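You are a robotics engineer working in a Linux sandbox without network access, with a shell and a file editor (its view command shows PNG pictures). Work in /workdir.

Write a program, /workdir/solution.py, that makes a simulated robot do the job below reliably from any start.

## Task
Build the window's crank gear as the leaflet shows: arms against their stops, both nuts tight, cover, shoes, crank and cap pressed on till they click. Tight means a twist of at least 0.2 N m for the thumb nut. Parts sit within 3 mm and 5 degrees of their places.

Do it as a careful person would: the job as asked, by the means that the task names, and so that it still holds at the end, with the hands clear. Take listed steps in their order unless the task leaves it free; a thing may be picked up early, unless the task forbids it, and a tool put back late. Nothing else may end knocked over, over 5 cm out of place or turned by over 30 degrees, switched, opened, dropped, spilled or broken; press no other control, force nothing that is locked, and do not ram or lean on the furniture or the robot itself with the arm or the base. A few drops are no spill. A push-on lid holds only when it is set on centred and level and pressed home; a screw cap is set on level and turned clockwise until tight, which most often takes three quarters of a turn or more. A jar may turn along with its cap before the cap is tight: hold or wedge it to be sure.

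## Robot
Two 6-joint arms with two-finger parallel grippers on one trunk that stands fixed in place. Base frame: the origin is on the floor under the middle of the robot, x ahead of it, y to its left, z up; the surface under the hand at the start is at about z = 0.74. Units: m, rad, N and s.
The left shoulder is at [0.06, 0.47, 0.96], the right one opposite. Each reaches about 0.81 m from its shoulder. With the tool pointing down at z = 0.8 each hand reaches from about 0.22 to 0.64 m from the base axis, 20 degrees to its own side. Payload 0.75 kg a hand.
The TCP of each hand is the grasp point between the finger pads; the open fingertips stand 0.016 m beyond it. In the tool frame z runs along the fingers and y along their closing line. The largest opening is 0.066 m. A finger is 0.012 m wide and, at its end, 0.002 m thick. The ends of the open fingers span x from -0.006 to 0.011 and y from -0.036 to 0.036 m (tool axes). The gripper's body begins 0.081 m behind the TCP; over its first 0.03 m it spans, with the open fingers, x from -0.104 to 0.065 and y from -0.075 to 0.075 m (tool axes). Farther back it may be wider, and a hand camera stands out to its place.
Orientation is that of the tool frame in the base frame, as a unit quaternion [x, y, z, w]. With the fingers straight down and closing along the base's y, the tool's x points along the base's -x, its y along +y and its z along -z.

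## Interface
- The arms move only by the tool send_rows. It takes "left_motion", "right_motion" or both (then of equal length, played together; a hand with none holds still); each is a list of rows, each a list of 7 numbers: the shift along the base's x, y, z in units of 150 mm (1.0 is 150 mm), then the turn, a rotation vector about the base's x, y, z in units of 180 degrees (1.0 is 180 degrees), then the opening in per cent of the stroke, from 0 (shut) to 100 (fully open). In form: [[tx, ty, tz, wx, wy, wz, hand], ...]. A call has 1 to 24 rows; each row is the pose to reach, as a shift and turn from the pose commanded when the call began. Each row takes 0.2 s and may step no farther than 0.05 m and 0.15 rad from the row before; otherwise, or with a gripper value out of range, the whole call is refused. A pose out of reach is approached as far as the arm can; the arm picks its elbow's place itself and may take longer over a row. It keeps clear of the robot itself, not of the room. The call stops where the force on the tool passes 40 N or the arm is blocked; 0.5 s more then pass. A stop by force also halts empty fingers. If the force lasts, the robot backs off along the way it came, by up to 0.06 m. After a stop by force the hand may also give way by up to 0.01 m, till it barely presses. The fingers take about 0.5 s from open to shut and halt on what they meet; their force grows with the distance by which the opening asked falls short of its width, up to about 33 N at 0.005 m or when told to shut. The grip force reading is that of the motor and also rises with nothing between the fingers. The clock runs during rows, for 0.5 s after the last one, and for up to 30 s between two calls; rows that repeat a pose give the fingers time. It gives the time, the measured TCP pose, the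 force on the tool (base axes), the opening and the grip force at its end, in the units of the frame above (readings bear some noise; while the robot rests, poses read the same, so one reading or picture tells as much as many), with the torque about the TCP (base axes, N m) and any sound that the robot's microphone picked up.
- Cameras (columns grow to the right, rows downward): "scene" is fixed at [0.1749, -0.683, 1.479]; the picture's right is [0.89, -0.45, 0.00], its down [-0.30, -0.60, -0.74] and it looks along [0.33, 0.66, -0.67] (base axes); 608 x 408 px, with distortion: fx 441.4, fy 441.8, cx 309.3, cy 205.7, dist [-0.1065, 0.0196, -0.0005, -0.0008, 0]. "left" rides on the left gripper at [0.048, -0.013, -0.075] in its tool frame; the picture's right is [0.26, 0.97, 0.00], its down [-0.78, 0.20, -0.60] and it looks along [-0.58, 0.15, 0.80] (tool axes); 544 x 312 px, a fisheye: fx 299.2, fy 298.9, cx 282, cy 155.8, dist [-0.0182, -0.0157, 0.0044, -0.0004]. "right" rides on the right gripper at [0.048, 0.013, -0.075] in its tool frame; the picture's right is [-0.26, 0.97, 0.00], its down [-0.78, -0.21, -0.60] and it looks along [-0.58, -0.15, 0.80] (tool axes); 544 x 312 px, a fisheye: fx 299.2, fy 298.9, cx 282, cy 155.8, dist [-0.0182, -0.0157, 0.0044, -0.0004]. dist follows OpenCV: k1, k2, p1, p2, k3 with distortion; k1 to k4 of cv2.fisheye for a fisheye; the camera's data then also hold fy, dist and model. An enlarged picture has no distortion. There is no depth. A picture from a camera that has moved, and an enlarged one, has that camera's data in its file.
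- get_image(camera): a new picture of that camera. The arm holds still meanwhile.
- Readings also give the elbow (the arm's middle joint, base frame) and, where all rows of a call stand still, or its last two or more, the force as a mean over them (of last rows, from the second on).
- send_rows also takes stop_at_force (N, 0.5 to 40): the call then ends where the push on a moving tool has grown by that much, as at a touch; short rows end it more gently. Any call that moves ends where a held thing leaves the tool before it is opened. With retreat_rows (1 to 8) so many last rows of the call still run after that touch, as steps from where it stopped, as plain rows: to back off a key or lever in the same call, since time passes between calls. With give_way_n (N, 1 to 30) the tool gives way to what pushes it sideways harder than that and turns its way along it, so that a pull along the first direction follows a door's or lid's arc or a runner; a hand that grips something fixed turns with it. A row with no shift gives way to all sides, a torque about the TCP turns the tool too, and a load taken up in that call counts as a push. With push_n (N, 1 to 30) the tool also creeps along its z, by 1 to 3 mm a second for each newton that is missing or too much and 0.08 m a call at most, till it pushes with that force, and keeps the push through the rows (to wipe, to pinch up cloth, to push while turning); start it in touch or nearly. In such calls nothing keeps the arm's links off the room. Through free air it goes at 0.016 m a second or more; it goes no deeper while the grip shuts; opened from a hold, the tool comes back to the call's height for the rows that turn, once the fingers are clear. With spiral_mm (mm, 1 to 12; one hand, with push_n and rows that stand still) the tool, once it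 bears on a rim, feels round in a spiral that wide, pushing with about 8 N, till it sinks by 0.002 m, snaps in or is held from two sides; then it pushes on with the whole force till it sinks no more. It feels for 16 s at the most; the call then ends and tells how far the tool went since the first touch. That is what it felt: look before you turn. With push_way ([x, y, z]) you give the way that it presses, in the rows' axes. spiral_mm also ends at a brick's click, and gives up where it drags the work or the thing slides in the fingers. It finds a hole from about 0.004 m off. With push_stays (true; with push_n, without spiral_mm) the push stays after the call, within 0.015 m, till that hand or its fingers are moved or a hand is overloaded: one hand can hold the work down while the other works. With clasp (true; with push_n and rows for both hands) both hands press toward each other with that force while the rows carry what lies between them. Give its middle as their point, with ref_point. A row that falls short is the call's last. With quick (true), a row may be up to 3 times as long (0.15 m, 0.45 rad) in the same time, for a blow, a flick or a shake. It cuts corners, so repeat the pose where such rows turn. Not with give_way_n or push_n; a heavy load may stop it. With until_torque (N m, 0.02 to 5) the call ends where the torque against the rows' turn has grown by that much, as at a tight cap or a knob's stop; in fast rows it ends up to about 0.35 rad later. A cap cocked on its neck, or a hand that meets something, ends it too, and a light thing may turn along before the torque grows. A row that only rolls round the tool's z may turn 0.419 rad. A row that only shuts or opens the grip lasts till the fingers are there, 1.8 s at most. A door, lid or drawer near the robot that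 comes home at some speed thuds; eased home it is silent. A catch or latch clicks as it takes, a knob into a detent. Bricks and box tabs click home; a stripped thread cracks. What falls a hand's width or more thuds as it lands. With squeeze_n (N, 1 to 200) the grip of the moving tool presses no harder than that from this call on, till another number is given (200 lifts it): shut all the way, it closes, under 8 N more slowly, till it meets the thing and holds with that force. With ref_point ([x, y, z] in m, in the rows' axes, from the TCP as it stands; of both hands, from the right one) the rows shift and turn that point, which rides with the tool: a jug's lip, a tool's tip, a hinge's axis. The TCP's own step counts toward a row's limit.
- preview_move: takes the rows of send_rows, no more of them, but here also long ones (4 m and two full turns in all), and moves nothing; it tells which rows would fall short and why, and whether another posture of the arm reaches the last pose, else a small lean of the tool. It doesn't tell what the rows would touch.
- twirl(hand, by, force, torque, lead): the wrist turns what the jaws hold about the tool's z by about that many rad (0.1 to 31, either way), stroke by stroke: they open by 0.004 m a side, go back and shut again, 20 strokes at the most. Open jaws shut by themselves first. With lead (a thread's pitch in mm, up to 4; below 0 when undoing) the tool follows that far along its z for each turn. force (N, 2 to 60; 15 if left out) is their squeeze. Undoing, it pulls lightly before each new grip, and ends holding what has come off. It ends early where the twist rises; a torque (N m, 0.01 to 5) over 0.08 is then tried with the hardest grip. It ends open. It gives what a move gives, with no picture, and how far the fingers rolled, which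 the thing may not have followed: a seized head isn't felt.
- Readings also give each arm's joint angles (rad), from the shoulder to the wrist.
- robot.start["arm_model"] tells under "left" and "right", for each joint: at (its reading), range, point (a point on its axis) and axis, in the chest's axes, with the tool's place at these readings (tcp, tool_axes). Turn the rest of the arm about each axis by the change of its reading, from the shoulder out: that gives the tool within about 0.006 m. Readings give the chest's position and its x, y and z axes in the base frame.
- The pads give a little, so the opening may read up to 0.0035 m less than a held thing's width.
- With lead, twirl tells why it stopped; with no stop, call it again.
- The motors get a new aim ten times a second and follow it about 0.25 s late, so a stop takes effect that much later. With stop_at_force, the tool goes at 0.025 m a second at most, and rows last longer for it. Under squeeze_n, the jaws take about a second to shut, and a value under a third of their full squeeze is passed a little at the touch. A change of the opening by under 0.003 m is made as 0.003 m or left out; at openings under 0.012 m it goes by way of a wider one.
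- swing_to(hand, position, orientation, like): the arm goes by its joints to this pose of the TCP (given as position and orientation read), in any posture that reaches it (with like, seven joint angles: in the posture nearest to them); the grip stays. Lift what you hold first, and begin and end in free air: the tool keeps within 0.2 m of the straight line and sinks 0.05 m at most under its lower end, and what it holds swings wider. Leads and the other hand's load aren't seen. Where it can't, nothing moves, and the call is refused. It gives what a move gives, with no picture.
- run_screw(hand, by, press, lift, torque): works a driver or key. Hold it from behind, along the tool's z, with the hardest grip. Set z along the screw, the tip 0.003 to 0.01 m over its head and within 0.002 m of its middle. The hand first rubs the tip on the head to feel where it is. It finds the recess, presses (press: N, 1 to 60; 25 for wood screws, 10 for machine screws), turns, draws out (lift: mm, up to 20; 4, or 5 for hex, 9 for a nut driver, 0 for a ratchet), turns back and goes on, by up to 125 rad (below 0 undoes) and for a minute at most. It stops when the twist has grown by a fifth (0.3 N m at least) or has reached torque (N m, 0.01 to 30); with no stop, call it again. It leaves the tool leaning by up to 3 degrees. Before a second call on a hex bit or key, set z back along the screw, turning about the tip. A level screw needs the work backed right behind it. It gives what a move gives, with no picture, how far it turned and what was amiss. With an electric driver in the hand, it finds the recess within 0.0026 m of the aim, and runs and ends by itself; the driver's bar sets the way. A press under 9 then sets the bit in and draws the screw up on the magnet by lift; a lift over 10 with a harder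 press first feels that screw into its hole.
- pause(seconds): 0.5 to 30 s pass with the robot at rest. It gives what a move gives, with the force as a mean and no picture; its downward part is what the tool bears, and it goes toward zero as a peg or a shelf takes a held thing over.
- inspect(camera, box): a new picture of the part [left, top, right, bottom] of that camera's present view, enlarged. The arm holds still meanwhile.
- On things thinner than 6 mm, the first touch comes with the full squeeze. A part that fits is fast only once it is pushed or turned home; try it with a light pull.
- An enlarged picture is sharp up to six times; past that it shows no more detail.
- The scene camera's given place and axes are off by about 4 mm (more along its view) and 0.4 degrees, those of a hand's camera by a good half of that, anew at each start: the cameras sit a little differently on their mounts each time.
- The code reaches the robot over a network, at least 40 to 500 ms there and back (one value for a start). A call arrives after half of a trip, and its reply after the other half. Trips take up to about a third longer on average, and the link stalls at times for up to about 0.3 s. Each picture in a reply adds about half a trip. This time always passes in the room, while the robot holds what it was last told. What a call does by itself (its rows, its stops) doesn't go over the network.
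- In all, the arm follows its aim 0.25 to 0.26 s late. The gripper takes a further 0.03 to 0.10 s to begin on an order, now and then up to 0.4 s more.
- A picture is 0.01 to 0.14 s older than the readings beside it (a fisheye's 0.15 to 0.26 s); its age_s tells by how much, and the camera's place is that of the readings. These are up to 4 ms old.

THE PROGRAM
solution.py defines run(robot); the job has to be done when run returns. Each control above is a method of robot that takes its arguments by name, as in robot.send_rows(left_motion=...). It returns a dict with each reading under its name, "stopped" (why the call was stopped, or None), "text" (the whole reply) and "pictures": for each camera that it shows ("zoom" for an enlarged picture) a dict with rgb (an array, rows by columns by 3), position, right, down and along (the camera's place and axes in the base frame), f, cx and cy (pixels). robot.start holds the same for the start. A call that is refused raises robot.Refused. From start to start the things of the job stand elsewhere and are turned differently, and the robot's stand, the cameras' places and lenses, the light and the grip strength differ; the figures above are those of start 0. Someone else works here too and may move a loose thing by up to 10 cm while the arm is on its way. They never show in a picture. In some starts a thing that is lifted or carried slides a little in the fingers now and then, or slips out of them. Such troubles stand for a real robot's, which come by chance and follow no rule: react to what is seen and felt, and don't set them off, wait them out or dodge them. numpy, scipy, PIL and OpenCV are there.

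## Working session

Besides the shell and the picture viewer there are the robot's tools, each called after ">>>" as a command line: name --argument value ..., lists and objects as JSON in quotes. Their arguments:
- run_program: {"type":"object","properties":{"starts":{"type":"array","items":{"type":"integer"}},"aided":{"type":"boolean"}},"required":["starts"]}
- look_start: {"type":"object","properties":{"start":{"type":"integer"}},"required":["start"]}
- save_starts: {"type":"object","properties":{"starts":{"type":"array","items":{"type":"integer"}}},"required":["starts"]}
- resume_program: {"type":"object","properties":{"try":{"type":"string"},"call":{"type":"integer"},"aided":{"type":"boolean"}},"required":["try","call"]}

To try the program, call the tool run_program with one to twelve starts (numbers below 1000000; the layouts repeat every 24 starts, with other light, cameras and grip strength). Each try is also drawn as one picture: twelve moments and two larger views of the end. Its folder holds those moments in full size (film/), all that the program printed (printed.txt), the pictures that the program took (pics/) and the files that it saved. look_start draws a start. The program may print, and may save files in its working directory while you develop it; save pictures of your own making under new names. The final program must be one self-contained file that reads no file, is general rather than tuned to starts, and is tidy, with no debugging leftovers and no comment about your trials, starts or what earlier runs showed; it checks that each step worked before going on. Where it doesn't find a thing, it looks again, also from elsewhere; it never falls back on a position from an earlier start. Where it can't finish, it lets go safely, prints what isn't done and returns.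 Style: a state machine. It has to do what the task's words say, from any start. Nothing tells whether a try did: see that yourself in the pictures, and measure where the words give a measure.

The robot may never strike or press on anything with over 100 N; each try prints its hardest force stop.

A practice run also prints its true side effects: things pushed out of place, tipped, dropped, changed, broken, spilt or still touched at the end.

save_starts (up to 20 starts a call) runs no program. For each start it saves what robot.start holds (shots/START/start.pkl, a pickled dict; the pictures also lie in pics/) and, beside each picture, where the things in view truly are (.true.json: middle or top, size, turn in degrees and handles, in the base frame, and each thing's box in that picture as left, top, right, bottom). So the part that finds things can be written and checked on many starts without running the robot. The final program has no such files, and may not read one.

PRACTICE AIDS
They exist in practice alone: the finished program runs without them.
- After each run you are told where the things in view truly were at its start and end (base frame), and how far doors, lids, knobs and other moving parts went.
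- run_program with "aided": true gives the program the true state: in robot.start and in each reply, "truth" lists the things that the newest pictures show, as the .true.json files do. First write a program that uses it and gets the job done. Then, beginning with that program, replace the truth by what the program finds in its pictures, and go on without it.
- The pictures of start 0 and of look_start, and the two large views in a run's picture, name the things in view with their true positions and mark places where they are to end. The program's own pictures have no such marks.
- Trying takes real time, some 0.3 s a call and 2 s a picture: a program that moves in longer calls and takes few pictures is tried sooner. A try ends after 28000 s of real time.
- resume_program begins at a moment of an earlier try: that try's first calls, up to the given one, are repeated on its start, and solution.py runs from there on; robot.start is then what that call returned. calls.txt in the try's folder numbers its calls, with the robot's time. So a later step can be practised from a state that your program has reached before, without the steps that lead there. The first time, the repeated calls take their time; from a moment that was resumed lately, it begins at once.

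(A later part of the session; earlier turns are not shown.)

```bash
cd /workdir && cat src/i_cell* src/j_handling* src/k_job*
```

```text
# ---------------------------------------------------------------- the work cell

class Cell:
    """The two arms, the jig and the parts as last seen."""

    def __init__(self, robot):
        self.robot, self.jig, self.parts = robot, None, []
        self.arms = [Arm(robot, side) for side in ("left", "right")]
        self.busy, self.trained = None, set()
        self.phantoms = []

    def wake(self):
        for arm in self.arms:
            arm.wake()
            arm.park()

    def rest(self):
        if self.busy:
            self.busy.park()
        self.busy = None

    def engage(self, arm):
        """Makes room for this arm, and lets it learn its errors at its first turn."""
        if self.busy is not arm:
            self.rest()
            self.busy = arm
        if arm not in self.trained:
            self.train(arm)

    def bodies(self, *without):
        return [part.body for part in self.parts if part not in without]

    def terrain(self, *without):
        return Terrain(self.jig, [part for part in self.parts if part not in without])

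    def overview(self):
        """Enlarged pictures of the whole bench from the scene camera."""
        whole = View(self.robot.start["pictures"]["scene"])
        x, y = (np.linspace(a + 0.02, b - 0.02, 40) for a, b in BENCH.T)
        pixels = whole.project(np.stack([*np.meshgrid(x, y), np.full((40, 40), TABLE)], -1).reshape(-1, 3))
        pixels = pixels[whole.shows(pixels)]
        size = whole.size / np.clip(1 / (0.55 * MM * whole.scale_at(np.r_[BENCH.mean(0), TABLE])), 2, 6)
        views = []
        for tile in np.unique(((pixels - pixels.min(0)) / (0.9 * size)).astype(int), axis=0):
            low = np.clip(pixels.min(0) + (0.9 * tile - 0.05) * size, 0, whole.size - size)
            reply = self.robot.inspect(camera="scene", box=[int(c) for c in (*low, *(low + size))])
            views.append(View(reply["pictures"]["zoom"]))
        return Plan(views, BENCH)

    def find_jig(self, plan):
        found = recognise(plan, JIG)
        if not found or found[0].merit < 0.5:
            raise Setback("the jig is not to be seen")
        pose = found[0].pose
        self.jig = Part(JIG, frame([*pose[:2, 3], TABLE], rot_z(yaw_of(pose))))

    def missing(self, kind):
        return kind.count - sum(part.kind is kind for part in self.parts)

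    def find_parts(self, plan):
        """Adds the parts that are missing from the list and show in the plan, large ones and clear ones first."""
        for kinds, least in ((KINDS[:5], 0.55), (KINDS[5:], 0.55), (KINDS, 0.47)):
            for part in (self.jig, *self.parts):
                plan.erase(part)
            found = [part for kind in kinds if self.missing(kind) for part in recognise(plan, kind, self.may_lie)]
            for part in sorted(found, key=lambda p: -p.merit):
                if part.merit > least and self.missing(part.kind) and self.may_lie(part):
                    self.parts.append(part)

    def may_lie(self, part):
        """Whether a loose part could be there: at this station, and not where something else is."""
        x, y, _ = carry(inverse(self.jig.pose), part.middle)
        others = [self.jig, *self.parts, *(p for p in self.phantoms if p.kind is part.kind)]
        return abs(x) < 0.42 and y < 0.22 and not any(map(part.overlaps, others))

    def viewpoint(self, arm, place, distance, lean=0.2, swing=0.0, roll=0.0):
        """Joint readings at which the hand's camera has a place well in view from this far."""
        heading = np.arctan2(*(place - arm.shoulder[:3, 3])[1::-1]) + swing
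        for more in sorted(np.arange(-0.6, 0.9, 0.05), key=abs):
            axes = attitude(heading, lean + more) @ rot_z(roll)
            eye = frame(axes=axes) @ arm.eye()
            q = arm.joints(frame(place - distance * unit(eye[:3, 2] + 0.15 * eye[:3, 1]) - eye[:3, 3], axes))
            if usable(q) and 0.7 < q[2] < 2.45 and not near_body(arm.extent(q) - 0.01):
                return q
        return None

    def train(self, arm):
        """Shows the arm its own fingers, and the jig from several sides."""
        found = 0
        for aside, distance, lean, swing, roll, opening in [(0.02, 0.29, 0.1, 0, 0, 0.066), (0.04, 0.25, 0.3, 0.35, 0, 0.045),
                                                            (0, 0.26, 0.3, -0.4, 0.6, 0.03), (0.03, 0.25, 0.1, 0.1, -0.9, 0.066)]:
            q = self.viewpoint(arm, self.jig.pose[:3, 3] + [0, aside * arm.outward, 0.03], distance, lean, swing, roll)
            if q is not None:
                arm.travel(q, opening)
                view = arm.picture()
                view.blockers = []
                arm.sight(view, finger_edges(arm.width))
                view.blockers = [(finger_shape(arm.width), inverse(arm.eye()))]
                found += arm.sight(view, *self.jig.body, self.bodies()) is not None
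        if found < 2:
            raise Setback(f"the {arm.side} hand's camera does not find the jig")
        self.trained.add(arm)


# ---------------------------------------------------------------- taking and placing

PITCH = 1.25 * MM
TIGHT = 1.45
OVER = 30


class Search:
    """Where a hole may be, along and across the tool's heading, after the tries that missed it."""

    def __init__(self):
        ticks = np.arange(-5, 5.1, 0.25) * MM
        self.spots = np.stack(np.meshgrid(ticks, ticks), -1).reshape(-1, 2)
        self.chances = (1 + norm(self.spots / [0.7 * MM, 0.4 * MM]) ** 2 / 4) ** -3

    def miss(self, track):
        track = np.vstack([np.linspace(a, b, 6) for a, b in zip(track, track[1:] + track[-1:])])
        self.chances *= 1 - 0.8 * np.exp(-(norm(self.spots[:, None] - track).min(1) / (0.55 * MM)) ** 4)

    def best(self):
        return self.spots[cv2.GaussianBlur(self.chances.reshape(41, 41), (0, 0), 3, sigmaY=2).argmax()]


class Handler(Cell):
    """Takes parts up and puts them down, by the eye in the hand."""

    def __init__(self, robot):
        super().__init__(robot)
        self.part, self.grasp, self.grasped, self.seen, self.clarity = None, None, None, None, 0

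    @property
    def held(self):
        """The held part's pose in the tool's frame."""
        return self.busy.eye() @ self.seen

    def carried(self, q=None):
        return self.busy.tool(q) @ self.held

    def tool_for(self, pose):
        return pose @ inverse(self.held)

    def others(self, *without):
        return [self.jig.body, *self.bodies(*without)]

    def spot(self, part):
        """Looks at a loose part from above. False if it is not where it was."""
        arm, kind = self.busy, part.kind
        q = self.viewpoint(arm, part.middle, 0.2 + 0.6 * kind.shape.radius)
        if q is None:
            return True
        arm.travel(q, STROKE)
        view = arm.picture()
        guesses = [part.pose]
        if kind in (COVER, PLATE):
            guesses.append(part.pose @ frame(kind.shape.middle * [2, 2, 0], rot_z(np.pi)))
        doubt = level_doubt(0.005, 0.001, 0.004, 0.06 if kind.period else 1e-4)
        fit = max((locate([view], kind.shape, guess, doubt, self.others(part)) for guess in guesses), key=lambda f: f.score)
        misfit = colour_misfit(colour_of([view], Part(kind, fit.pose)), kind.colour)
        note("spot", view, [(kind, fit.pose)], score=fit.score, twist=fit.twist, misfit=misfit, flip=abs(gap(fit.pose, part.pose)[5]) > 1)  # dev
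        if fit.score < 0.5 or misfit > 4:
            return False
        part.pose = fit.pose
        return True

    def take(self, part, move):
        """Closes the fingers on a part that lies where it was spotted, and lifts it."""
        arm, grasp, kind = move.arm, move.grasp, part.kind
        views, doubt = [], level_doubt(0.002, 0.0015, 0.005, 0.02 if kind.period else 1e-4)

        def look():
            views.append(arm.picture())
            fit = locate(views, kind.shape, move.start, doubt, self.others(part))
            note("take", views[-1], [(kind, fit.pose)], score=fit.score, twist=fit.twist, swell=fit.swell)  # dev
            if fit.score < 0.45:
                raise Setback(f"the {kind.name} is not under the hand")
            return fit.pose

        tool = move.start @ grasp.pose
        clear = carry(move.start, kind.shape.cloud)[:, 2].max() - carry(tool, grasp.points)[:, 2].min() + 0.008
        arm.travel(arm.joints(raised(tool, clear + 0.015) @ frame([0, 0, -0.025])), grasp.opening)
        arm.glide(raised(look() @ grasp.pose, clear), stride=0.015)
        pose = look()
        for leeway in (1, 1, 1.2, 1.5, 2):
            arm.land(pose @ grasp.pose)
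            pose = look()
            miss = gap(arm.tool(), pose @ grasp.pose)[:3] @ rot_z(heading_of(tool))
            note("landed", miss=miss)  # dev
            if (np.abs(miss) < leeway * grasp.leeway).all():
                break
        else:
            raise Setback(f"the fingers do not get round the {kind.name}")
        arm.grip(0)
        note("closed", width=arm.width, want=grasp.width, moved=gap(arm.tool(), arm.tool(views[-1].q)))  # dev
        if not -4.5 * MM < arm.width - grasp.width < 1.5 * MM:
            raise Setback(f"the fingers missed the {kind.name}")
        tool = arm.tool()
        pose = frame(tool[:3, 1] * (inverse(grasp.pose) - inverse(tool) @ pose)[1, 3]) @ pose
        self.part, self.grasp, self.clarity, arm.clicks = part, grasp, 0.7, 0
        self.seen = self.grasped = inverse(tool @ arm.eye()) @ pose
        arm.load = carry(self.held, thinned(kind.shape.cloud, 200))
        arm.glide(raised(tool, 0.02), stride=0.01)
        self.study(arm.picture())

    def study(self, view):
        """Finds how the part sits in the fingers: as it was grasped, or else as it has slid or pivoted since."""
        kind, tool = self.part.kind, self.busy.tool(view.q)
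        if self.busy.width < self.grasp.width - 5 * MM:
            raise Setback(f"the {kind.name} slipped out of the fingers")
        guess, pivot, axes = view.pose @ self.grasped, frame(carry(tool, TOE)), np.kron(np.eye(2), tool[:3, :3])
        fit = locate([view], kind.shape, guess, spreads(*[0.0005] * 3, 0.012, 0.012, 0.015 if kind.period else 1e-4), pivot=pivot[:3, 3])
        loose = axes @ spreads(0.003, 0.0005, 0.003, 0.03, 0.08, 0.03) @ axes.T
        tilts = [0] if fit.score > self.clarity - 0.1 else np.arange(-0.6, 0.7, 0.2)
        slid = max((locate([view], kind.shape, pivot @ frame(axes=rot(tilt * tool[:3, 1])) @ inverse(pivot) @ guess, loose, pivot=pivot[:3, 3])
                    for tilt in tilts), key=lambda f: f.score)
        note("study", view, [(kind, (slid if slid.score > fit.score + 0.08 else fit).pose)], score=fit.score, twist=fit.twist, lscore=slid.score, SLID=gap(slid.pose, guess) if slid.score > fit.score + 0.08 else None, width=self.busy.width)  # dev
        if slid.score > fit.score + 0.08:
            fit, self.grasped = slid, inverse(view.pose) @ slid.pose
        self.seen, self.part.pose, self.clarity = inverse(view.pose) @ fit.pose, fit.pose, fit.score

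    def bearings(self):
        """Takes a picture at the jig, for the arm's errors and for the part in the hand."""
        arm = self.busy
        view = arm.picture()
        if self.part:
            self.part.pose = view.pose @ self.seen
        fit = arm.sight(view, *self.jig.body, self.bodies())
        note("sight", view, [(JIG, self.jig.pose)], **(dict(score=fit.score, twist=fit.twist, count=fit.count) if fit else {}))  # dev
        if self.part:
            self.study(view)
        return view

    def entry(self, seat, views):
        """How far the part's way in lies to the side of its seat, where it goes onto a loose part."""
        if not seat.guide:
            return np.zeros(3)
        guide, point = seat.guide[0].part, np.array(seat.guide[1]) * MM
        doubt = spreads(3e-4, 3e-4, 3e-4, 0.003, 0.003, 0.015) if guide.kind is LEVER else spreads(3e-4, 3e-4, 3e-4, 0.02, 0.02, 0.03)
        pivot = guide.pose[:3, 3] - UP * (0.05 if guide.kind is CRANK else 0)
        fit = locate(views, guide.kind.shape, guide.pose, doubt, self.others(guide), pivot)
        aside = carry(fit.pose, point) - (carry(self.jig.pose, [*BORE, 0] * np.array(MM)) if seat.kind is COVER else (self.jig.pose @ seat.pose)[:3, 3])
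        note("guide", views[-1], [(guide.kind, fit.pose)], score=fit.score, twist=fit.twist, count=fit.count, aside=aside)  # dev
        return aside * [1, 1, 0] if fit.score > 0.4 else np.zeros(3)

    def descend(self, goal, depth):
        """Lowers the held part along the upright through a pose until it is held up. Gives its height over the pose."""
        arm, before = self.busy, np.inf
        while True:
            planned, height = (self.carried(q)[2, 3] - goal[2, 3] for q in (arm.plan, arm.q))
            note("down", planned=planned, off=np.r_[(self.carried()[:3, 3] - goal[:3, 3]) @ rot_z(heading_of(arm.tool())), gap(self.carried(), goal)[3:]], force=arm.force)  # dev
            if height - planned > (3.5 * MM if before - height < 1.2 * MM else 7 * MM) or planned < depth + 0.3 * MM:
                return height
            before = height
            arm.glide(self.tool_for(raised(goal, max(planned - 3.5 * MM, depth))), stride=0.003)

    def peck(self, goal, gate, search):
        """Sets the part on the rim just short of the likeliest spot and slides it across. True if it sinks in."""
        arm, turn = self.busy, rot_z(heading_of(self.tool_for(goal)))
        spot, track = search.best(), []
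        arm.land(self.tool_for(frame(turn @ [spot[0] - 0.5 * MM, spot[1], gate + 1 * MM]) @ goal), 0.008)
        for ahead, below in np.array([(-0.5, 2.5), (0, 4.5), (1.5, 5), (3, 5), (4.5, 5)]) * MM:
            track.append((self.carried()[:3, 3] - goal[:3, 3]) @ turn)
            arm.glide(self.tool_for(frame(turn @ [spot[0] + ahead, spot[1], gate - below]) @ goal), stride=0.002)
            place = (self.carried()[:3, 3] - goal[:3, 3]) @ turn
            note("peck", spot=spot, was=track[-1] - [0, 0, gate], now=place - [0, 0, gate], force=arm.force)  # dev
            if place[2] < gate - 2.2 * MM:
                return True
            if place[0] > spot[0] + 1.5 * MM:
                break
        search.miss([p[:2] for p in (*track, place)])
        return False

    def insert(self, seat, goal):
        """Brings the held part down onto its seat, feeling for the hole where it is held up."""
        arm, kind = self.busy, seat.kind
        over = max(seat.mouth, 45 * MM if kind in (PLATE, COVER) else 0)
        arm.travel(arm.joints(self.tool_for(raised(goal, over + 0.026))), ground=self.terrain(self.part).ground)
        views = [self.bearings()]
        arm.glide(self.tool_for(raised(goal, over + 0.013)), stride=0.015)
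        views.append(self.bearings())
        if over > seat.mouth:
            arm.glide(self.tool_for(raised(goal, seat.mouth + 0.013)), stride=0.005)
            views.append(self.bearings())
        search, gate = Search(), seat.mouth
        for _ in range(10):
            entry = frame(self.entry(seat, views)) @ goal
            if self.peck(entry, gate, search):
                upright = goal if kind in (COLLAR, COVER, CRANK, CAP) else frame([*self.carried()[:2, 3], goal[2, 3]], goal[:3, :3])
                height = self.descend(upright, seat.drop - 6 * MM)
                if height < seat.drop + 2.5 * MM or kind in (NUT, SHOE, COVER, CRANK, CAP):
                    self.bearings()  # dev
                    return entry if kind is SHOE else goal
                if height < gate - 4 * MM:
                    search, gate = Search(), height
            if seat.guide and gate == seat.mouth:
                arm.glide(self.tool_for(raised(entry, gate + 0.013)), stride=0.01)
            views = [self.bearings()]
        raise Setback(f"the {kind.name} does not go in")

    def let_go(self):
        arm, part = self.busy, self.part
        part.pose = self.carried()
        arm.ease(self.grasp.release)
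        self.part, arm.load = None, np.empty((0, 3))
        clear = carry(part.pose, part.kind.shape.cloud)[:, 2].max() - arm.lowest(arm.q) + 0.008
        arm.glide(raised(arm.tool(), clear), stride=0.01)

    def set_down(self, goal):
        arm, part = self.busy, self.part
        arm.travel(arm.joints(self.tool_for(raised(goal, 0.018))), ground=self.terrain(part).ground)
        self.study(arm.picture())
        arm.land(self.tool_for(raised(goal, 2 * MM)), 0.008)
        self.descend(goal, -4 * MM)
        self.let_go()
        part.pose = frame([*part.pose[:2, 3], goal[2, 3]], goal[:3, :3])

    def press(self, goal):
        """Pushes the held part straight down, harder and harder, until it clicks."""
        arm = self.busy
        for force in (8, 12, 16, 20, 24, 28, 32):
            if arm.clicks:
                return True
            arm.plan, arm.bias = arm.joints(self.tool_for(frame(self.carried()[:3, 3], goal[:3, :3]))), np.zeros(6)
            arm.follow([arm.plan], stride=0.003, push=np.array([0, 0, -force, 0, 0, 0.0]))
            note("press", want=force, off=gap(self.carried(), goal), force=arm.force, text=extra(arm.reply))  # dev
        return False

    def to_stop(self, goal):
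        """Swings the held toothed arm about its pivot against its stop pin."""
        here = self.carried()
        way = -np.sign((inverse(self.jig.pose) @ goal)[0, 3])
        self.busy.ease()
        self.busy.glide(self.tool_for(frame(here[:3, 3], rot_z(way * np.radians(2.2)) @ goal[:3, :3])), stride=0.001)
        note("stop", off=gap(self.carried(), goal))  # dev

    def height_over(self, part, goal, guess):
        """How high a part stands over its seat, as a new picture shows it."""
        part.pose = raised(goal, guess)
        view = self.bearings()
        fit = locate([view], part.kind.shape, part.pose, spreads(3e-4, 3e-4, 0.003, 0.005, 0.005, 1e-4), self.others(part))
        note("height", view, [(part.kind, fit.pose)], score=fit.score, twist=fit.twist, height=fit.pose[2, 3] - goal[2, 3])  # dev
        return fit.pose[2, 3] - goal[2, 3]

    def stroke_for(self, nut, goal):
        """The grasp and the falling headings with which the hand can best turn a nut."""
        arm, terrain, found = self.busy, self.terrain(nut), []
        headings = heading_of(arm.tool()) - np.arange(-2.2, 2.21, 0.1)
        for grasp in grasps_of(NUT):
            tools = np.array([frame(goal[:3, 3], rot_z(heading)) @ grasp.pose for heading in headings])
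            prices = strain(arm.joints(tools)) + terrain.crowding(grasp.points @ np.swapaxes(tools[:, :3, :3], 1, 2) + tools[:, None, :3, 3])
            for count in (28, 24, 20, 16, 12, 8):
                for first, window in enumerate(np.lib.stride_tricks.sliding_window_view(prices, count)):
                    found.append((window.mean() + 0.3 * window.max() + grasp.price + 80 / count, grasp, headings[first:first + count]))
        return min(found, key=lambda entry: entry[0])[1:]

    def screw(self, goal):
        """Turns the nut, which sits on its thread, down stroke by stroke until it is tight."""
        arm, nut = self.busy, self.part
        self.part, arm.load = None, np.empty((0, 3))
        grasp, headings = self.stroke_for(nut, goal)
        note("range", lo=float(headings[-1]), hi=float(headings[0]), lean=float(np.degrees(np.arccos(-grasp.pose[2, 2]))))  # dev
        height, span = 7.5 * MM, headings[0] - headings[-1]

        def way(first, last, sink=0.0):
            return [arm.joints(frame(goal[:3, 3] + UP * (height - sink), rot_z(heading)) @ grasp.pose)
                    for heading in np.linspace(first, last, 2 + int(abs(first - last) / 0.05))]

        for stroke in range(40):
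            arm.ease(grasp.release)
            arm.follow(way(heading_of(arm.tool()), headings[0]))
            if stroke % 4 == 3 or height < 1.5 * MM:
                height = self.height_over(nut, goal, height)
            start = arm.tool(way(headings[0], headings[0])[0])
            note("regrip", miss=gap(arm.tool(), start)[:3] @ rot_z(headings[0]))  # dev
            if norm(gap(arm.tool(), start)[:3]) > 2.5 * MM:
                arm.land(start, 0.004)
            arm.grip(0)
            free = np.clip(WHOLE * (height - 0.5 * MM) / PITCH, 0, span)
            heading = headings[0] - free
            if free:
                arm.follow(way(headings[0], heading, 1 * MM))
                note("turn", height=height, off=gap(arm.tool(), arm.tool(arm.plan))[:3], tq=arm.torque, width=arm.width)  # dev
            while heading > headings[-1] + 0.05:
                arm.follow(way(heading, headings[-1], 0.5 * MM), stride=0.003, until_torque=0.15)
                heading = heading_of(arm.tool())
                note("slow", heading=float(heading), tq=arm.torque, text=extra(arm.reply))  # dev
                if abs(heading - headings[-1]) < 0.05:
                    break
                for _ in range(OVER):
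                    heading -= 0.025
                    arm.follow(way(heading + 0.025, heading, 0.5 * MM), stride=0.003)
                    note("tighten", aim=float(heading), heading=float(heading_of(arm.tool())), tq=arm.torque, text=extra(arm.reply))  # dev
                    if arm.torque[2] > TIGHT:
                        break
                if arm.torque[2] > 0.4:
                    globals().update(TIGHT=0.45, OVER=8)  # dev
                    self.part, self.seen = nut, inverse(arm.tool() @ arm.eye()) @ goal
                    return
            height -= PITCH * span / WHOLE
        raise Setback("the thumb nut does not get tight")


# ---------------------------------------------------------------- the job

class Job(Handler):
    """The state machine: each state does one thing and returns the next."""

    def __init__(self, robot):
        super().__init__(robot)
        self.steps, self.seat, self.chosen, self.moves, self.goal = leaflet(), None, None, None, None
        self.setbacks = 0

    def run(self):
        state = self.begin
        while state:
            checkpoint(self, state)  # dev
            try:
                state = state()
            except Setback as trouble:
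                print(trouble)
                note("SETBACK", text=str(trouble))  # dev
                self.setbacks += 1
                state = self.recover if self.setbacks < 4 else None

    def begin(self):
        self.wake()
        return self.survey

    def survey(self):
        self.rest()
        plan = self.overview()
        if not self.jig:
            self.find_jig(plan)
        self.find_parts(plan)
        note("survey", n=len(self.parts))  # dev
        return self.choose

    def choose(self):
        seats = next((seats for step in self.steps if (seats := [s for s in step if not s.part])), None)
        if not seats:
            return self.finish
        self.seat = seats[0]
        loose = [p for p in self.parts if p.kind is self.seat.kind and not p.seat]
        if not loose:
            raise Setback(f"no {self.seat.kind.name} is to be seen")
        routes = [route(self.arms, part, self.seat, self.terrain(part)) for part in loose]
        best = np.argmin([price for _, price in routes])
        self.chosen, self.moves = loose[best], routes[best][0]
        return self.look

    def look(self):
        self.engage(self.moves[0].arm)
        if not self.spot(self.chosen):
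            self.parts.remove(self.chosen)
            return self.survey
        self.moves, price = route(self.arms, self.chosen, self.seat, self.terrain(self.chosen))
        note("=====", kind=self.seat.kind.name, moves=[(m.arm.side, round(float(m.price), 1)) for m in self.moves], lean=float(np.degrees(np.arccos(-self.moves[0].grasp.pose[2, 2]))))  # dev
        if price > NEVER:
            raise Setback(f"there is no way to take the {self.seat.kind.name} to its place")
        return self.fetch if self.moves[0].arm is self.busy else self.look

    def fetch(self):
        self.take(self.chosen, self.moves[0])
        return self.hand_on if len(self.moves) > 1 else self.fit

    def hand_on(self):
        self.set_down(self.moves[0].goal)
        return self.choose

    def fit(self):
        self.goal = self.insert(self.seat, raised(self.moves[0].goal, -self.seat.drop))
        return self.fasten

    def fasten(self):
        kind = self.seat.kind
        if kind is LEVER:
            self.to_stop(self.goal)
        elif kind is NUT:
            self.screw(self.goal)
        elif kind in (SHOE, COVER, CRANK, CAP):
            self.press(self.goal)
        self.let_go()
        return self.check

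    def check(self):
        part, kind = self.chosen, self.seat.kind
        part.pose = self.goal
        view = self.bearings()
        doubt = spreads(0.0004, 0.0004, 0.002, 0.015, 0.015, 0.03 if kind.period else 1e-4)
        fit = locate([view], kind.shape, self.goal, doubt, self.others(part), self.goal[:3, 3])
        note("check", view, [(kind, fit.pose)], score=fit.score, twist=fit.twist)  # dev
        part.seat, self.seat.part = self.seat, part
        if kind is LEVER:
            part.pose = frame(self.goal[:3, 3], rot_z(yaw_of(fit.pose)))
        return self.choose

    def recover(self):
        if self.part:
            self.let_go()
        if self.busy:
            self.busy.grip(min(STROKE, self.busy.width + 0.01))
        if self.chosen in self.parts and not self.chosen.seat:
            self.parts.remove(self.chosen)
        return self.survey

    def finish(self):
        self.rest()


def run(robot):
    robot = Rec(robot)  # dev
    return devrun(robot)  # dev
    Job(robot).run()
```

```bash
cd /workdir && for f in rec.py mk.py lib.py brief.py see.py t_survey.py t_route.py mock.py topview.py ed.py; do echo "#### $f"; cat dev/$f; done
```

```text
#### rec.py


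import pickle, time, traceback, os
LOG = []
def strip(r):
    r = dict(r)
    if r.get('pictures'): r['pictures'] = {k: {a: b for a, b in p.items() if a != 'rgb'} for k, p in r['pictures'].items()}
    return r
class Rec:
    n = 0; pics = 0; clock = 0
    def __init__(s, robot): s.robot = robot; s.start = robot.start; s.Refused = robot.Refused; LOG.append(('start', {}, strip(robot.start), 0))
    def __getattr__(s, n):
        f = getattr(s.robot, n)
        def g(**kw):
            r = f(**kw); Rec.n += 1; LOG.append((n, kw, strip(r), Rec.n)); Rec.clock = r.get('clock', Rec.clock)
            if n!='preview_move' and n not in ('get_image','inspect') and (r.get('stopped') or extra(r)): note('event', stopped=r.get('stopped'), text=extra(r))
            return r
        return g
_vi = View.__init__
def _vinit(s, p): _vi(s, p); s.call = Rec.n
View.__init__ = _vinit
def fmt(v):
    if isinstance(v, np.ndarray): return '[' + ' '.join(f'{x:.1f}' for x in v.ravel() * (1e3 if np.abs(v).max(initial=0) < .5 else 1)) + ']'
    if isinstance(v, float): return f'{v*1e3:.1f}m' if abs(v) < .1 else f'{v:.2f}'
    return str(v)
def note(tag, view=None, items=(), **kw):
    line = f'{Rec.n} {Rec.clock:.0f}s {tag} ' + ' '.join(f'{k}={fmt(v)}' for k, v in kw.items() if v is not None)
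    with open('notes.txt', 'a') as f: f.write(line + '\n')
    if view is not None: kw.update(call=view.call, cam=view.pose.copy(), q=getattr(view, 'q', None), items=[(k.name, p.copy()) for k, p in items], blockers=[T for _, T in view.blockers])
    LOG.append(('note', kw, tag, Rec.n))
def save(): pickle.dump(LOG, open('log.pkl', 'wb'))
def extra(r): return [l for l in r['text'].splitlines() if not l.startswith(('left_','right_','clock','chest','left joints','right joints','stops so far'))] or None
def checkpoint(job, state):
    if state.__name__ in ('choose','fit','fasten'):
        KS = KINDS + [JIG]; seats = [s for st in job.steps for s in st]
        def P(p): return None if p is None else (KS.index(p.kind), p.pose, p.merit, seats.index(p.seat) if p.seat else None)
        d = dict(state=state.__name__, jig=P(job.jig), parts=[P(p) for p in job.parts], busy=job.arms.index(job.busy) if job.busy else None, trained=[job.arms.index(a) for a in job.trained],
                 arms=[{k: v for k, v in a.__dict__.items() if k not in ('robot', 'reply')} for a in job.arms], scene=job.robot.start['pictures']['scene'] | {'rgb': np.zeros((408, 608, 3), np.uint8)[:, :, :]} if 0 else None)
        if state.__name__ != 'choose':
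            m = job.moves[0]
            d.update(part=job.parts.index(job.part), seat=seats.index(job.seat), seen=job.seen, grasped=job.grasped, clarity=job.clarity, grasp=grasps_of(job.part.kind).index(job.grasp), move=(m.start, m.goal), goal=job.goal)
        LOG.append(('note', pickle.loads(pickle.dumps(d)), 'state', Rec.n))
        with open('notes.txt', 'a') as f: f.write(f'{Rec.n} @{state.__name__}\n')
RESUME = None
def devrun(robot):
    try:
        if RESUME:
            run, call = RESUME; L = pickle.load(open(f'/workdir/runs/{run}/log.pkl', 'rb')); d = [e[1] for e in L if e[2] == 'state' and e[3] == call][0]
            first = robot.start; robot.start = pickle.load(open(f'/workdir/shots/{int(run.split("start")[1]) }/start.pkl', 'rb')); Rec.n = call
            job = Job(robot); KS = KINDS + [JIG]; seats = [s for st in job.steps for s in st]
            def P(t):
                p = Part(KS[t[0]], t[1], t[2])
                if t[3] is not None: p.seat = seats[t[3]]; p.seat.part = p
                return p
            job.jig = P(d['jig']); job.parts = [P(t) for t in d['parts']]; job.busy = None if d['busy'] is None else job.arms[d['busy']]; job.trained = {job.arms[i] for i in d['trained']}
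            for a, s in zip(job.arms, d['arms']): a.__dict__.update(s)
            if 'part' in d:
                job.part = job.chosen = job.parts[d['part']]; job.seat = seats[d['seat']]; job.seen = d['seen']; job.grasped = d.get('grasped', d['seen']); job.clarity = d.get('clarity', .7); job.grasp = grasps_of(job.part.kind)[d['grasp']]; job.goal = d['goal']
                job.moves = [Move(job.busy, job.grasp, *d['move'], 0)]
            job.begin = getattr(job, d['state'])
        else: job = Job(robot)
        job.run()
    except Exception: note('EXC', t=traceback.format_exc()); print(traceback.format_exc()[-500:])
    finally: save()
#### mk.py
import sys,glob
"""mk.py [final | resume RUN CALL | extra files]"""
src=''.join(open(f).read() for f in sorted(glob.glob('/workdir/src/*.py'))); a=sys.argv[1:]
if a[:1]==['final']: src=''.join(l for l in src.splitlines(True) if not l.rstrip().endswith('# dev'))
else:
    src+=open('/workdir/dev/rec.py').read()
    if a[:1]==['resume']: src+=f'RESUME=({a[1]!r},{a[2]})\n'; a=a[3:]
    for f in a: src+=open(f).read()
open('/workdir/solution.py','w').write(src); compile(src,'solution.py','exec'); print(len(src.splitlines()),'lines')
#### lib.py
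import glob,json,pickle,os,sys,time
ROOT='/workdir'
def source(skip=()): return ''.join(open(f).read() for f in sorted(glob.glob(ROOT+'/src/*.py')) if os.path.basename(f)[0] not in skip)
for _f in sorted(glob.glob(ROOT+'/src/*.py')): exec(compile(open(_f).read(),_f,'exec'))
from mont import mont
def loadview(png):
    d=json.load(open(png[:-4]+'.json')); d['rgb']=cv2.imread(png)[...,::-1]; return View(d)
def draw(view,items,scale=2,crop=None,gamma=0.8):
    im=cv2.resize((255*(view.rgb[...,::-1]/255.)**gamma).astype(np.uint8),None,fx=scale,fy=scale,interpolation=cv2.INTER_CUBIC)
    cols=[(0,0,255),(0,255,0),(255,0,255),(0,255,255),(255,255,0)]
    for k,(s,T) in enumerate(items):
        P,_=view.outline(s,T,[b for b in items if b[1] is not T],3000)
        for u in view.project(carry(T,P)): cv2.circle(im,tuple(int(round(x)) for x in ((u+.5)*scale-.5)*4),2,cols[k%5],-1,shift=2)
    if crop is not None:
        c=(view.project(crop[0])*scale).astype(int); w,h=crop[1:]; im=cv2.getRectSubPix(im,(w,h),(float(c[0]),float(c[1])))
    return im
np.set_printoptions(precision=2,suppress=True,linewidth=170)
def loadlog(run):
    d=run if run.startswith('/') else glob.glob(f'{ROOT}/runs/{run}')[0]; L=pickle.load(open(d+'/log.pkl','rb'))
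    F=sorted((f for f in glob.glob(d+'/pics/*.png') if not os.path.basename(f).startswith('000')),key=lambda f:int(os.path.basename(f).split('_')[0]))
    for e,f in zip([e for e in L if e[0] in('inspect','get_image')],F): e[2]['file']=f
    return d,L
def logview(d,e):
    p=dict(list(e[2]['pictures'].values())[0]); p['rgb']=cv2.imread(e[2]['file'])[...,::-1]; return View(p)
#### brief.py
"""brief.py RUN... : one line per carry"""
import sys,glob,re
for pat in sys.argv[1:]:
  for d in sorted(glob.glob(f'/workdir/runs/{pat}'),key=lambda s:int(s.split('start')[-1])):
    print('##',d.split('/')[-1]); line=''; last={}
    def flush():
        global line
        if line: print(line)
        line=''
    for l in open(d+'/notes.txt'):
        p=l.split()
        if len(p)<3 or 'stops so far' in l and 'stopped' not in l: continue
        tag=p[2]; g=lambda k:(re.search(k+r'=(\[.*?\]|\S+)',l) or [0,''])[1]
        if tag=='=====': flush(); line=f"{p[0]} {p[1]} {l.split('kind=')[1].split(' moves')[0][-7:]} "+''.join(f'{a[0]}{b}' for a,b in re.findall(r"'(\w+)', ([\d.]+)",l))+f" L{g('lean')[:2]} "; prev=''
        elif tag=='landed': line+='.'
        elif tag=='peck':
            line+='p' if prev!='peck' else ''
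        elif tag=='down': last=g('off').strip('[]').split()[2]
        elif tag=='check': line+=f" chk{g('score')}[{' '.join(g('twist').strip('[]').split()[2:])}]"
        elif tag=='study' and 'SLID' in l: line+=' S'+re.sub(r'\.\d','',g('SLID'))
        elif tag=='event' and 'torque' in l: line+='T'
        elif tag in('SETBACK','EXC','event','survey','NOTE'): line+=f' <{p[0]} {tag} '+' '.join(p[3:]).replace('text=','').replace('stopped=','')[:(45 if tag!='EXC' else 600)]+'>'
        if prev=='down' and tag!='down' if 'prev' in dir() else 0: line+=f'v{last} '
        prev=tag
    flush()
#### see.py
"""see.py RUN call[:tag] ...  -> /tmp/m.png ; options s=scale w=width h=height raw=1 c=cols"""
from lib import *
KN={k.name:k for k in KINDS+[JIG]}
def picfiles(d,L):
    return {e[3]:e for e in L if e[0] in('inspect','get_image') and 'file' in e[2]}
def noteview(d,L,n,P=None):
    P=P or picfiles(d,L); v=logview(d,P[n['call']]); v.pose=n['cam']; v.q=n['q']
    e=P[n['call']]; side=e[1]['camera']
    w=[x[2][side+'_gripper_width'] for x in L if x[0] in('send_rows','swing_to','pause','start') and x[3]<=n['call']][-1] if side!='scene' else 0
    v.blockers=[(finger_shape(w),T) for T in n['blockers']]; v.width=w; return v
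if __name__=='__main__':
    o=dict(a.split('=') for a in sys.argv[2:] if '=' in a); d,L=loadlog(sys.argv[1]); P=picfiles(d,L); ims=[]
    s=float(o.get('s',3)); w=int(o.get('w',400)); h=int(o.get('h',330)); c=int(o.get('c',3))
    for a in [a for a in sys.argv[2:] if '=' not in a]:
        call,_,tag=a.partition(':'); N=[e for e in L if e[0]=='note' and e[1].get('call')==int(call) and e[2].startswith(tag)]
        n=N[0][1]; v=noteview(d,L,n,P); items=[(KN[k].shape,T) for k,T in n['items']]
        mid=carry(items[0][1],items[0][0].middle if 'o' not in o else np.zeros(3)) if items else None
        for it in ([[],items] if o.get('raw')=='2' else [[]] if o.get('raw') else [items]):
            im=draw(v,it,s,(mid,w,h) if w else None); cv2.putText(im,f'{call} {N[0][2]}',(3,14),0,.5,(0,255,255),1); ims.append(im)
    while len(ims)%c: ims.append(ims[0]*0)
    cv2.imwrite('/tmp/m.png',np.vstack([np.hstack(ims[i:i+c]) for i in range(0,len(ims),c)]))
#### t_survey.py
from lib import *
from dims import NAMES
N2={'bushing':BUSHING,'arm':LEVER,'ring':RING,'bearing':BEARING,'spindle':SPINDLE,'plate':PLATE,'collar':COLLAR,'shoe':SHOE,'nut':NUT,'cover':COVER,'crank':CRANK}
def truth(k):
    return [(N2[NAMES[t['name']]],t) for t in json.load(open(f'/workdir/shots/{k}/pics/000_scene.true.json'))['things'] if t['name'] in NAMES]
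def tiles(k):
    d,L=loadlog(f'010_start{k}'); return [logview(d,e) for e in L if e[0]=='inspect' and e[1]['camera']=='scene']
class Stub:
    def __init__(s,k): s.start=pickle.load(open(f'/workdir/shots/{k}/start.pkl','rb'))
    def get_image(s,camera):
        p=dict(s.e[2]['pictures'][camera]); p['rgb']=cv2.imread(s.e[2]['file'])[...,::-1]; return dict(pictures={camera:p})
def cell(k):
    c=Cell(Stub(k)); J,P=pickle.load(open(f'/tmp/sv{k}.pkl','rb')); c.jig=Part(JIG,J); KN={q.name:q for q in KINDS}; c.parts=[Part(KN[n],p,m) for n,p,m in P]; return c
if __name__=='__main__':
  for k in map(int,sys.argv[1:]):
    t0=time.time(); plan=Plan(tiles(k),BENCH); T=truth(k); c=Cell(Stub(k)); c.find_jig(plan); c.find_parts(plan); s=''
    for p in c.parts:
        d=min([norm(p.middle[:2]-t['centre'][:2]) for q,t in T if q is p.kind]+[9]); s+=f' {p.kind.name[-5:]}:{p.merit:.2f}'+('' if d<.02 else f'X{(p.middle-c.jig.pose[:3,3])[:2].round(2)}')
    print(k,len(c.parts),f'{time.time()-t0:.0f}s',s); pickle.dump((c.jig.pose,[(p.kind.name,p.pose,p.merit) for p in c.parts]),open(f'/tmp/sv{k}.pkl','wb'))
#### t_route.py
from t_survey import *
def order(c,step):
    best=None
    for seat in step:
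        if seat.part is None:
            for p in c.parts:
                if p.kind is seat.kind and p.seat is None:
                    m,pr=route(c.arms,p,seat,c.terrain(p))
                    if best is None or pr<best[0]: best=(pr,seat,p,m)
            return best
for k in map(int,sys.argv[1:]):
    c=cell(k); t0=time.time(); s=''
    for step in leaflet():
        for seat in step:
            b=order(c,[seat])
            if b is None: s+=f' {seat.kind.name[-4:]}:none'; continue
            pr,seat,p,m=b; seat.part=p; p.seat=seat; p.pose=c.jig.pose@seat.pose
            s+=f' {p.kind.name[-4:]}:'+'>'.join(f'{x.arm.side[0]}{x.price:.0f}' for x in m)
    print(k,c.jig.pose[:2,3].round(2),f'{time.time()-t0:.0f}s',s)
#### mock.py
import pickle,numpy as np,kin0
from scipy.spatial.transform import Rotation as Rot
class Refused(Exception): pass
class Mock:
    Refused=Refused
    def __init__(s,k):
        s.start=pickle.load(open(f'/workdir/shots/{k}/start.pkl','rb')); s.P={h:kin0.fk(h,kin0.qread(h,s.start)) for h in('left','right')}; s.w={h:.066 for h in s.P}; s.t=0; s.M={}
        for h,(p,R) in s.P.items():
            c=s.start['pictures'][h]; s.M[h]=(R.T@(c['position']-p),R.T@np.array([c['right'],c['down'],c['along']]).T)
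    def reply(s):
        r=dict(stopped=None,text='',clock=s.t,pictures={})
        for h,(p,R) in s.P.items():
            q=kin0.ik(h,p,R); assert q is not None,'reach'; q=q+[0,.024,.009,0,.004,0]; p,R=kin0.fk(h,q)
            r.update({h+'_position':list(p),h+'_orientation':list(Rot.from_matrix(R).as_quat()),h+'_joint angles':list(np.insert(q*kin0.SG[h],2,0)),h+'_gripper_width':s.w[h],h+'_contact_force':[0,0,0],h+'_wrist_torque':[0,0,0],h+'_finger_force':0})
        return r
    def swing_to(s,hand,position,orientation,like): s.P[hand]=(np.array(position),Rot.from_quat(orientation).as_matrix()); s.t+=3; return s.reply()
    def send_rows(s,**kw):
        for h in s.P:
            if h+'_motion' not in kw: continue
            rows=np.array(kw[h+'_motion']); assert 1<=len(rows)<=24; p,R=s.P[h]; lp,lR=p,R
            for r in rows:
                a,B=p+r[:3]*.15,Rot.from_rotvec(r[3:6]*np.pi).as_matrix()@R
                assert np.linalg.norm(a-lp)<.05 and Rot.from_matrix(B@lR.T).magnitude()<.15 and 0<=r[6]<=100,(a-lp,Rot.from_matrix(B@lR.T).magnitude()); lp,lR=a,B
                assert kin0.ik(h,a,B) is not None
            s.P[h]=(lp,lR); s.w[h]=r[6]*.00066; s.t+=.2*len(rows)+.5
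        return s.reply()
    def get_image(s,camera,key=None):
        c=dict(s.start['pictures'][camera])
        if camera in s.P:
            p,R=kin0.fk(camera,kin0.qread(camera,s.reply())); C=R@s.M[camera][1]; c.update(position=p+R@s.M[camera][0],right=C[:,0],down=C[:,1],along=C[:,2])
        s.t+=.3; return dict(pictures={key or camera:c})
    def inspect(s,camera,box): return s.get_image(camera,'zoom')
#### topview.py
from t_survey import *
def top(c,extra=(),S=650,label=''):
    im=np.full((int(.62*S),int(.98*S),3),235,np.uint8)
    def px(X): return np.c_[(.5-X[:,1])*S,(.82-X[:,0])*S].astype(int).clip(0,np.array(im.shape[1::-1])-1)
    for a in c.arms:
        for r in (.596,.7): cv2.circle(im,tuple(map(int,[(.5-a.shoulder[1,3])*S,(.82-a.shoulder[0,3])*S])),int(r*S),(200,200,160),1)
    u=px(carry(c.jig.pose,Terrain.STAND.cloud)); im[u[:,1],u[:,0]]=(120,160,200)
    for p in (c.jig,*c.parts,*extra):
        X=carry(p.pose,p.kind.shape.cloud); X=X[np.argsort(X[:,2])]; u=px(X); im[u[:,1],u[:,0]]=(p.kind.colour[::-1]*(0.6+(X[:,2:]-TABLE)*14)).clip(0,255)
    cv2.putText(im,label,(5,20),0,.7,(0,0,255),2); return im
if __name__=='__main__':
    ims=[top(cell(int(k)),label=k) for k in sys.argv[1:]]
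    if len(ims)%2: ims.append(ims[0]*0)
    cv2.imwrite('/tmp/m.png',np.vstack([np.hstack(ims[i:i+2]) for i in range(0,len(ims),2)]))
#### ed.py
def sub(f,a,b,n=1):
    f='/workdir/src/'+f if '/' not in f else f
    s=open(f).read(); assert s.count(a)>=1,(f,a[:60]); assert n==0 or s.count(a)==1,('many',f,a[:60]); open(f,'w').write(s.replace(a,b))
```

View /workdir/start0/pics/000_scene.png

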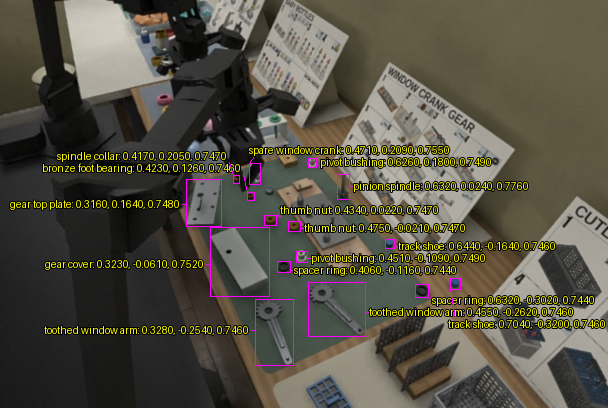

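```bash
cd /workdir && ls runs | tail -20; ls runs/020_start2; ls /tmp/sv*.pkl; python dev/brief.py '020*' | cut -c1-200
```

```text
011_start0
011_start4
012_start0
012_start4
013_start7
014_start4
015_start0
015_start4
016_start0
016_start4
017_start4
018_start0
018_start4
019_start0
019_start2
019_start8
020_start0
020_start2
020_start6
020_start8
calls.txt
film
film.png
log.pkl
notes.txt
pics
printed.txt
solution.py
/tmp/sv0.pkl
/tmp/sv1.pkl
/tmp/sv10.pkl
/tmp/sv2.pkl
/tmp/sv3.pkl
/tmp/sv4.pkl
/tmp/sv5.pkl
/tmp/sv6.pkl
/tmp/sv7.pkl
/tmp/sv8.pkl
/tmp/sv9.pkl
## 020_start0
 <18 survey n=17>
29 74s bearing l1.6 L30 .pv5.4  S[7 -2 -4 -43 -113 3] chk0.71[0.4 1.7 15.8 0.0]
69 148s bushing r1.4 L24 .pv-0.0  chk0.72[0.8 3.2 -6.6 0.0]
108 213s bushing l2.8 L30 .pv21.3 ppv-0.3  chk0.61[1.2 -19.6 -19.3 0.0]
160 303s hed arm r1.4 L24  <162 SETBACK the toothed arm is not under the hand> <178 survey n=17>
180 329s hed arm r1.5 L24 .pv0.3  chk0.64[-0.3 8.5 -9.8 -12.7]
215 385s hed arm r0.8l3.6 L0. .v-0.9 
244 440s hed arm l3.6 L30 .pv0.9  chk0.55[-0.5 -5.4 -22.2 22.2]
281 508s er ring r1.3 L24 .pv-0.1  chk0.71[0.9 -0.4 16.9 0.0]
315 566s er ring l2.2 L35 ..pv0.1  chk0.71[0.8 -3.1 6.7 -0.0]
351 621s spindle l2.9 L45 .....pv-0.1  chk0.79[0.5 3.4 11.9 0.0]
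403 710s p plate r0.8 L30 ..pv0.3  chk0.70[-0.1 0.0 24.6 -1.0]
445 782s umb nut r0.4 L17 . <458 event stopped in row 5 (right hand): the held thing> <459 SETBACK the right arm was stopped on its way> <478 survey n=17>
481 829s umb nut r0.9 L17 .pv8.1 T <619 event stopped in row 4 (right hand): the held thing>TTTTTTT <853 event stopped in row 3 (right hand): the force on t> <857 event stopped in row 4 (right hand): 
925 1695s umb nut l0.8 L24 .pv-3.1 T <1277 SETBACK the thumb nut does not get tight> <1293 survey n=16> <1293 SETBACK no thumb nut is to be seen>
## 020_start2
 <15 survey n=17>
23 65s bearing r1.3 L24 .pv4.0  chk0.75[0.4 -3.2 8.7 0.0]
54 115s bushing r1.3 L24 ..pv-0.9  chk0.59[0.6 5.9 1.2 0.0]
106 206s bushing l3.2 L40 ..pv0.2  chk0.60[0.5 -10.8 -19.9 0.0]
149 283s hed arm r1.4 L24 .pv0.3  chk0.67[-0.4 10.6 7.2 -25.4]
184 339s hed arm r0.6l4.1 L0. . <195 event stopped in row 7 (right hand): the held thing> <197 SETBACK the toothed arm slipped out of the fingers> <214 survey n=17>
216 383s hed arm r0.6l4.1 L0. .v0.1 
245 438s hed arm l4.1 L35  <249 SETBACK the toothed arm is not under the hand> <263 survey n=17>
266 469s hed arm l4.3 L35 .pv2.4  chk0.47[-0.1 4.6 -19.7 19.2]
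303 539s er ring r1.5 L24 .pv-0.1  chk0.72[1.1 -6.7 9.1 -0.0]
334 586s er ring r9.9 L30 .pv-0.5  chk0.74[0.9 -4.7 5.6 0.0]
368 646s spindle l0.9 L30 .pv-0.3  chk0.61[-0.1 15.6 7.4 -12.2]
400 699s p plate r1.2 L35 .pv-0.2  chk0.73[0.2 -1.2 25.7 -2.4]
437 758s umb nut r0.3 L10 .pv8.3 TTTT <663 event stopped in row 1 (right hand): the held thing>T <715 event stopped in row 19 (right hand): the held thin>T chk0.77[-0.2 1.9 -15.7 -0.0]
793 1457s umb nut l0.5 L24 .pv7.8 TTTTT chk0.74[-0.2 -18.3 9.4 -0.0]
1029 1989s collar l1.6 L30 .pv4.4  chk0.78[0.3 -11.8 -14.9 -0.0]
1071 2063s shoe r0.4 L17 .pv-0.0  <1100 event ['heard: snap']> chk0.72[1.1 0.4 5.6 0.0]
1106 2117s shoe r9.3l0.6 L30 .v1.2 
1134 2171s shoe l0.6 L24 .pv6.7  <1160 event ['heard: snap']> chk0.63[1.2 0.7 4.9 -0.0]
1169 2231s cover r1.9 L24 .... <1198 SETBACK the cover is not under the hand> <1212 survey n=17>
1215 2303s cover r1.9 L24 .pv0.7  <1247 event ['heard: snap']> chk0.89[0.8 -1.3 3.0 17.2]
1255 2373s crank l5.0l2.2 L37 .v2.7 
1279 2415s crank l2.1 L30 .pv3.0  <1310 event ['heard: snap']> chk0.42[3.3 33.8 39.3 -90.4]
1316 2479s cap r1.8 L35 
1320 2493s cap r1.9 L35 .pppv3.0  S[-0 0 -0 81 -156 -0] <1359 event ['heard: snap']> chk0.66[2.4 51.9 4.5 0.0]
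## 020_start6
 <15 survey n=17>
26 67s bearing r0.4 L30 .pv4.3  chk0.68[1.0 -6.8 8.1 0.0]
66 133s bushing l2.0 L24 .pppv-0.2  chk0.64[0.7 1.2 -6.3 0.0]
116 208s bushing l1.5 L17 .pv-0.0  chk0.61[0.8 -11.4 -15.6 0.0]
154 268s hed arm r1.0 L24 ..pv-0.6  chk0.51[0.4 5.4 -5.0 -5.0]
194 327s hed arm r1.5l0.5 L17  <198 SETBACK the toothed arm is not under the hand> <212 survey n=17>
214 353s hed arm r0.8l0.5 L0. ...v-1.6 
253 421s hed arm l0.5 L24 .pv0.8  chk0.61[-0.1 1.5 5.8 14.3]
290 483s er ring r1.5 L24 .pv-0.9  chk0.67[0.8 1.4 3.5 -0.0]
322 528s er ring r18.4 L40 ..pv-0.5  chk0.68[0.5 1.6 3.4 0.0]
360 591s spindle l0.2 L17 .pv0.0  chk0.59[1.0 -3.4 10.1 0.7]
390 631s p plate l1.1r1.0 L0. .
415 671s p plate r1.1 L35 .pv-1.6  chk0.66[-0.0 1.9 27.1 -3.6]
452 727s umb nut r0.4 L17 .pv6.5  <584 event stopped in row 21 (right hand): the held thin>T <647 event stopped in row 4 (right hand): the held thing>T chk0.71[-0.2 10.8 -19.4 0.0]
704 1247s umb nut l0.4 L17 .pv8.0 T <825 event stopped in row 16 (left hand): the held thing>T chk0.69[0.1 0.7 -6.6 0.0]
851 1598s collar l0.5 L17 .pv5.2 ppp S[-2 1 0 74 78 1]p S[-2 1 1 135 155 -4]ppp S[-2 2 1 134 206 -2]pp <964 SETBACK the collar does not go in> <981 survey n=16> <981 SETBACK no collar is to be seen> <
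## 020_start8
 <20 survey n=17>
31 67s bearing r3.1 L40 ...ppv2.5  S[1 0 0 -283 259 -8] chk0.67[0.1 -0.4 1.9 0.0]
90 164s bushing l1.7 L30 ..ppv0.6  chk0.71[0.2 4.1 1.5 0.0]
137 229s bushing l1.6 L17 .pv0.2  chk0.61[1.2 -7.4 -11.4 0.0]
175 287s hed arm r5.8 L35 .pv2.8 pv-0.5  chk0.55[0.4 7.6 28.9 -21.1]
216 348s hed arm r0.3l0.6 L0. .v-0.5 
244 398s hed arm l0.5 L24 .pv0.8  chk0.67[0.1 0.8 2.5 23.8]
282 457s er ring r3.0 L40 .pv-1.4  chk0.67[0.6 1.2 1.6 0.0]
314 501s er ring r0.0l1.2 L10 .v-1.4 
342 547s er ring l1.2 L24 .pv0.5  chk0.72[0.7 0.8 9.3 -0.0]
373 588s spindle l0.1 L17 .pv-0.5  chk0.79[0.9 7.1 7.3 -8.6]
403 627s p plate l4.2 L24 .pv-1.1  chk0.73[-0.3 -2.0 -6.0 1.8]
439 676s umb nut l0.9 L30 .pv8.3 TTTTTTTTTTTT <997 event ['left hand out of reach, approached as far a> <999 event ['left hand out of reach, approached as far a>TT <1078 event ['left hand out of reach
1584 2503s umb nut r1.1 L35 
1589 2517s umb nut l1.1 L30 
1594 2531s umb nut r1.1 L35 
1599 2545s umb nut l1.1 L30 
1604 2560s umb nut r1.1 L35 
1609 2574s umb nut l1.1 L30 
1614 2588s umb nut r1.1 L35 
1619 2602s umb nut l1.1 L30 
1624 2616s umb nut r1.1 L35 
1629 2630s umb nut l1.1 L30 
1634 2645s umb nut r1.1 L35 
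1639 2659s umb nut l1.1 L30 
1644 2673s umb nut r1.1 L35 
1649 2687s umb nut l1.1 L30 
1654 2701s umb nut r1.1 L35 
1659 2716s umb nut l1.1 L30 
1664 2730s umb nut r1.1 L35 
1669 2744s umb nut l1.1 L30 
1674 2758s umb nut r1.1 L35 
1679 2772s umb nut l1.1 L30 
1684 2786s umb nut r1.0 L35 
1689 2800s umb nut l1.1 L30 
1694 2815s umb nut r1.1 L35 
1699 2829s umb nut l1.1 L30 
1704 2843s umb nut r1.1 L35 
1709 2857s umb nut l1.1 L30 
1714 2871s umb nut r1.1 L35 
1719 2885s umb nut l1.1 L30 
1724 2900s umb nut r1.1 L35 
1729 2914s umb nut l1.1 L30 
1734 2928s umb nut r1.1 L35 
1739 2942s umb nut l1.1 L30 
1744 2956s umb nut r1.1 L35 
1749 2971s umb nut l1.1 L30 
1754 2985s umb nut r1.1 L35 
1759 2999s umb nut l1.1 L30 
1764 3013s umb nut r1.1 L35 
1769 3028s umb nut l1.1 L30 
1774 3042s umb nut r1.1 L35 
1779 3056s umb nut r1.1 L35 .pppppppppp <1866 SETBACK the thumb nut does not go in> <1888 survey n=15> <1888 SETBACK no thumb nut is to be seen> <1904 survey n=15> <1904 SETBACK no thumb nut is to be 
```

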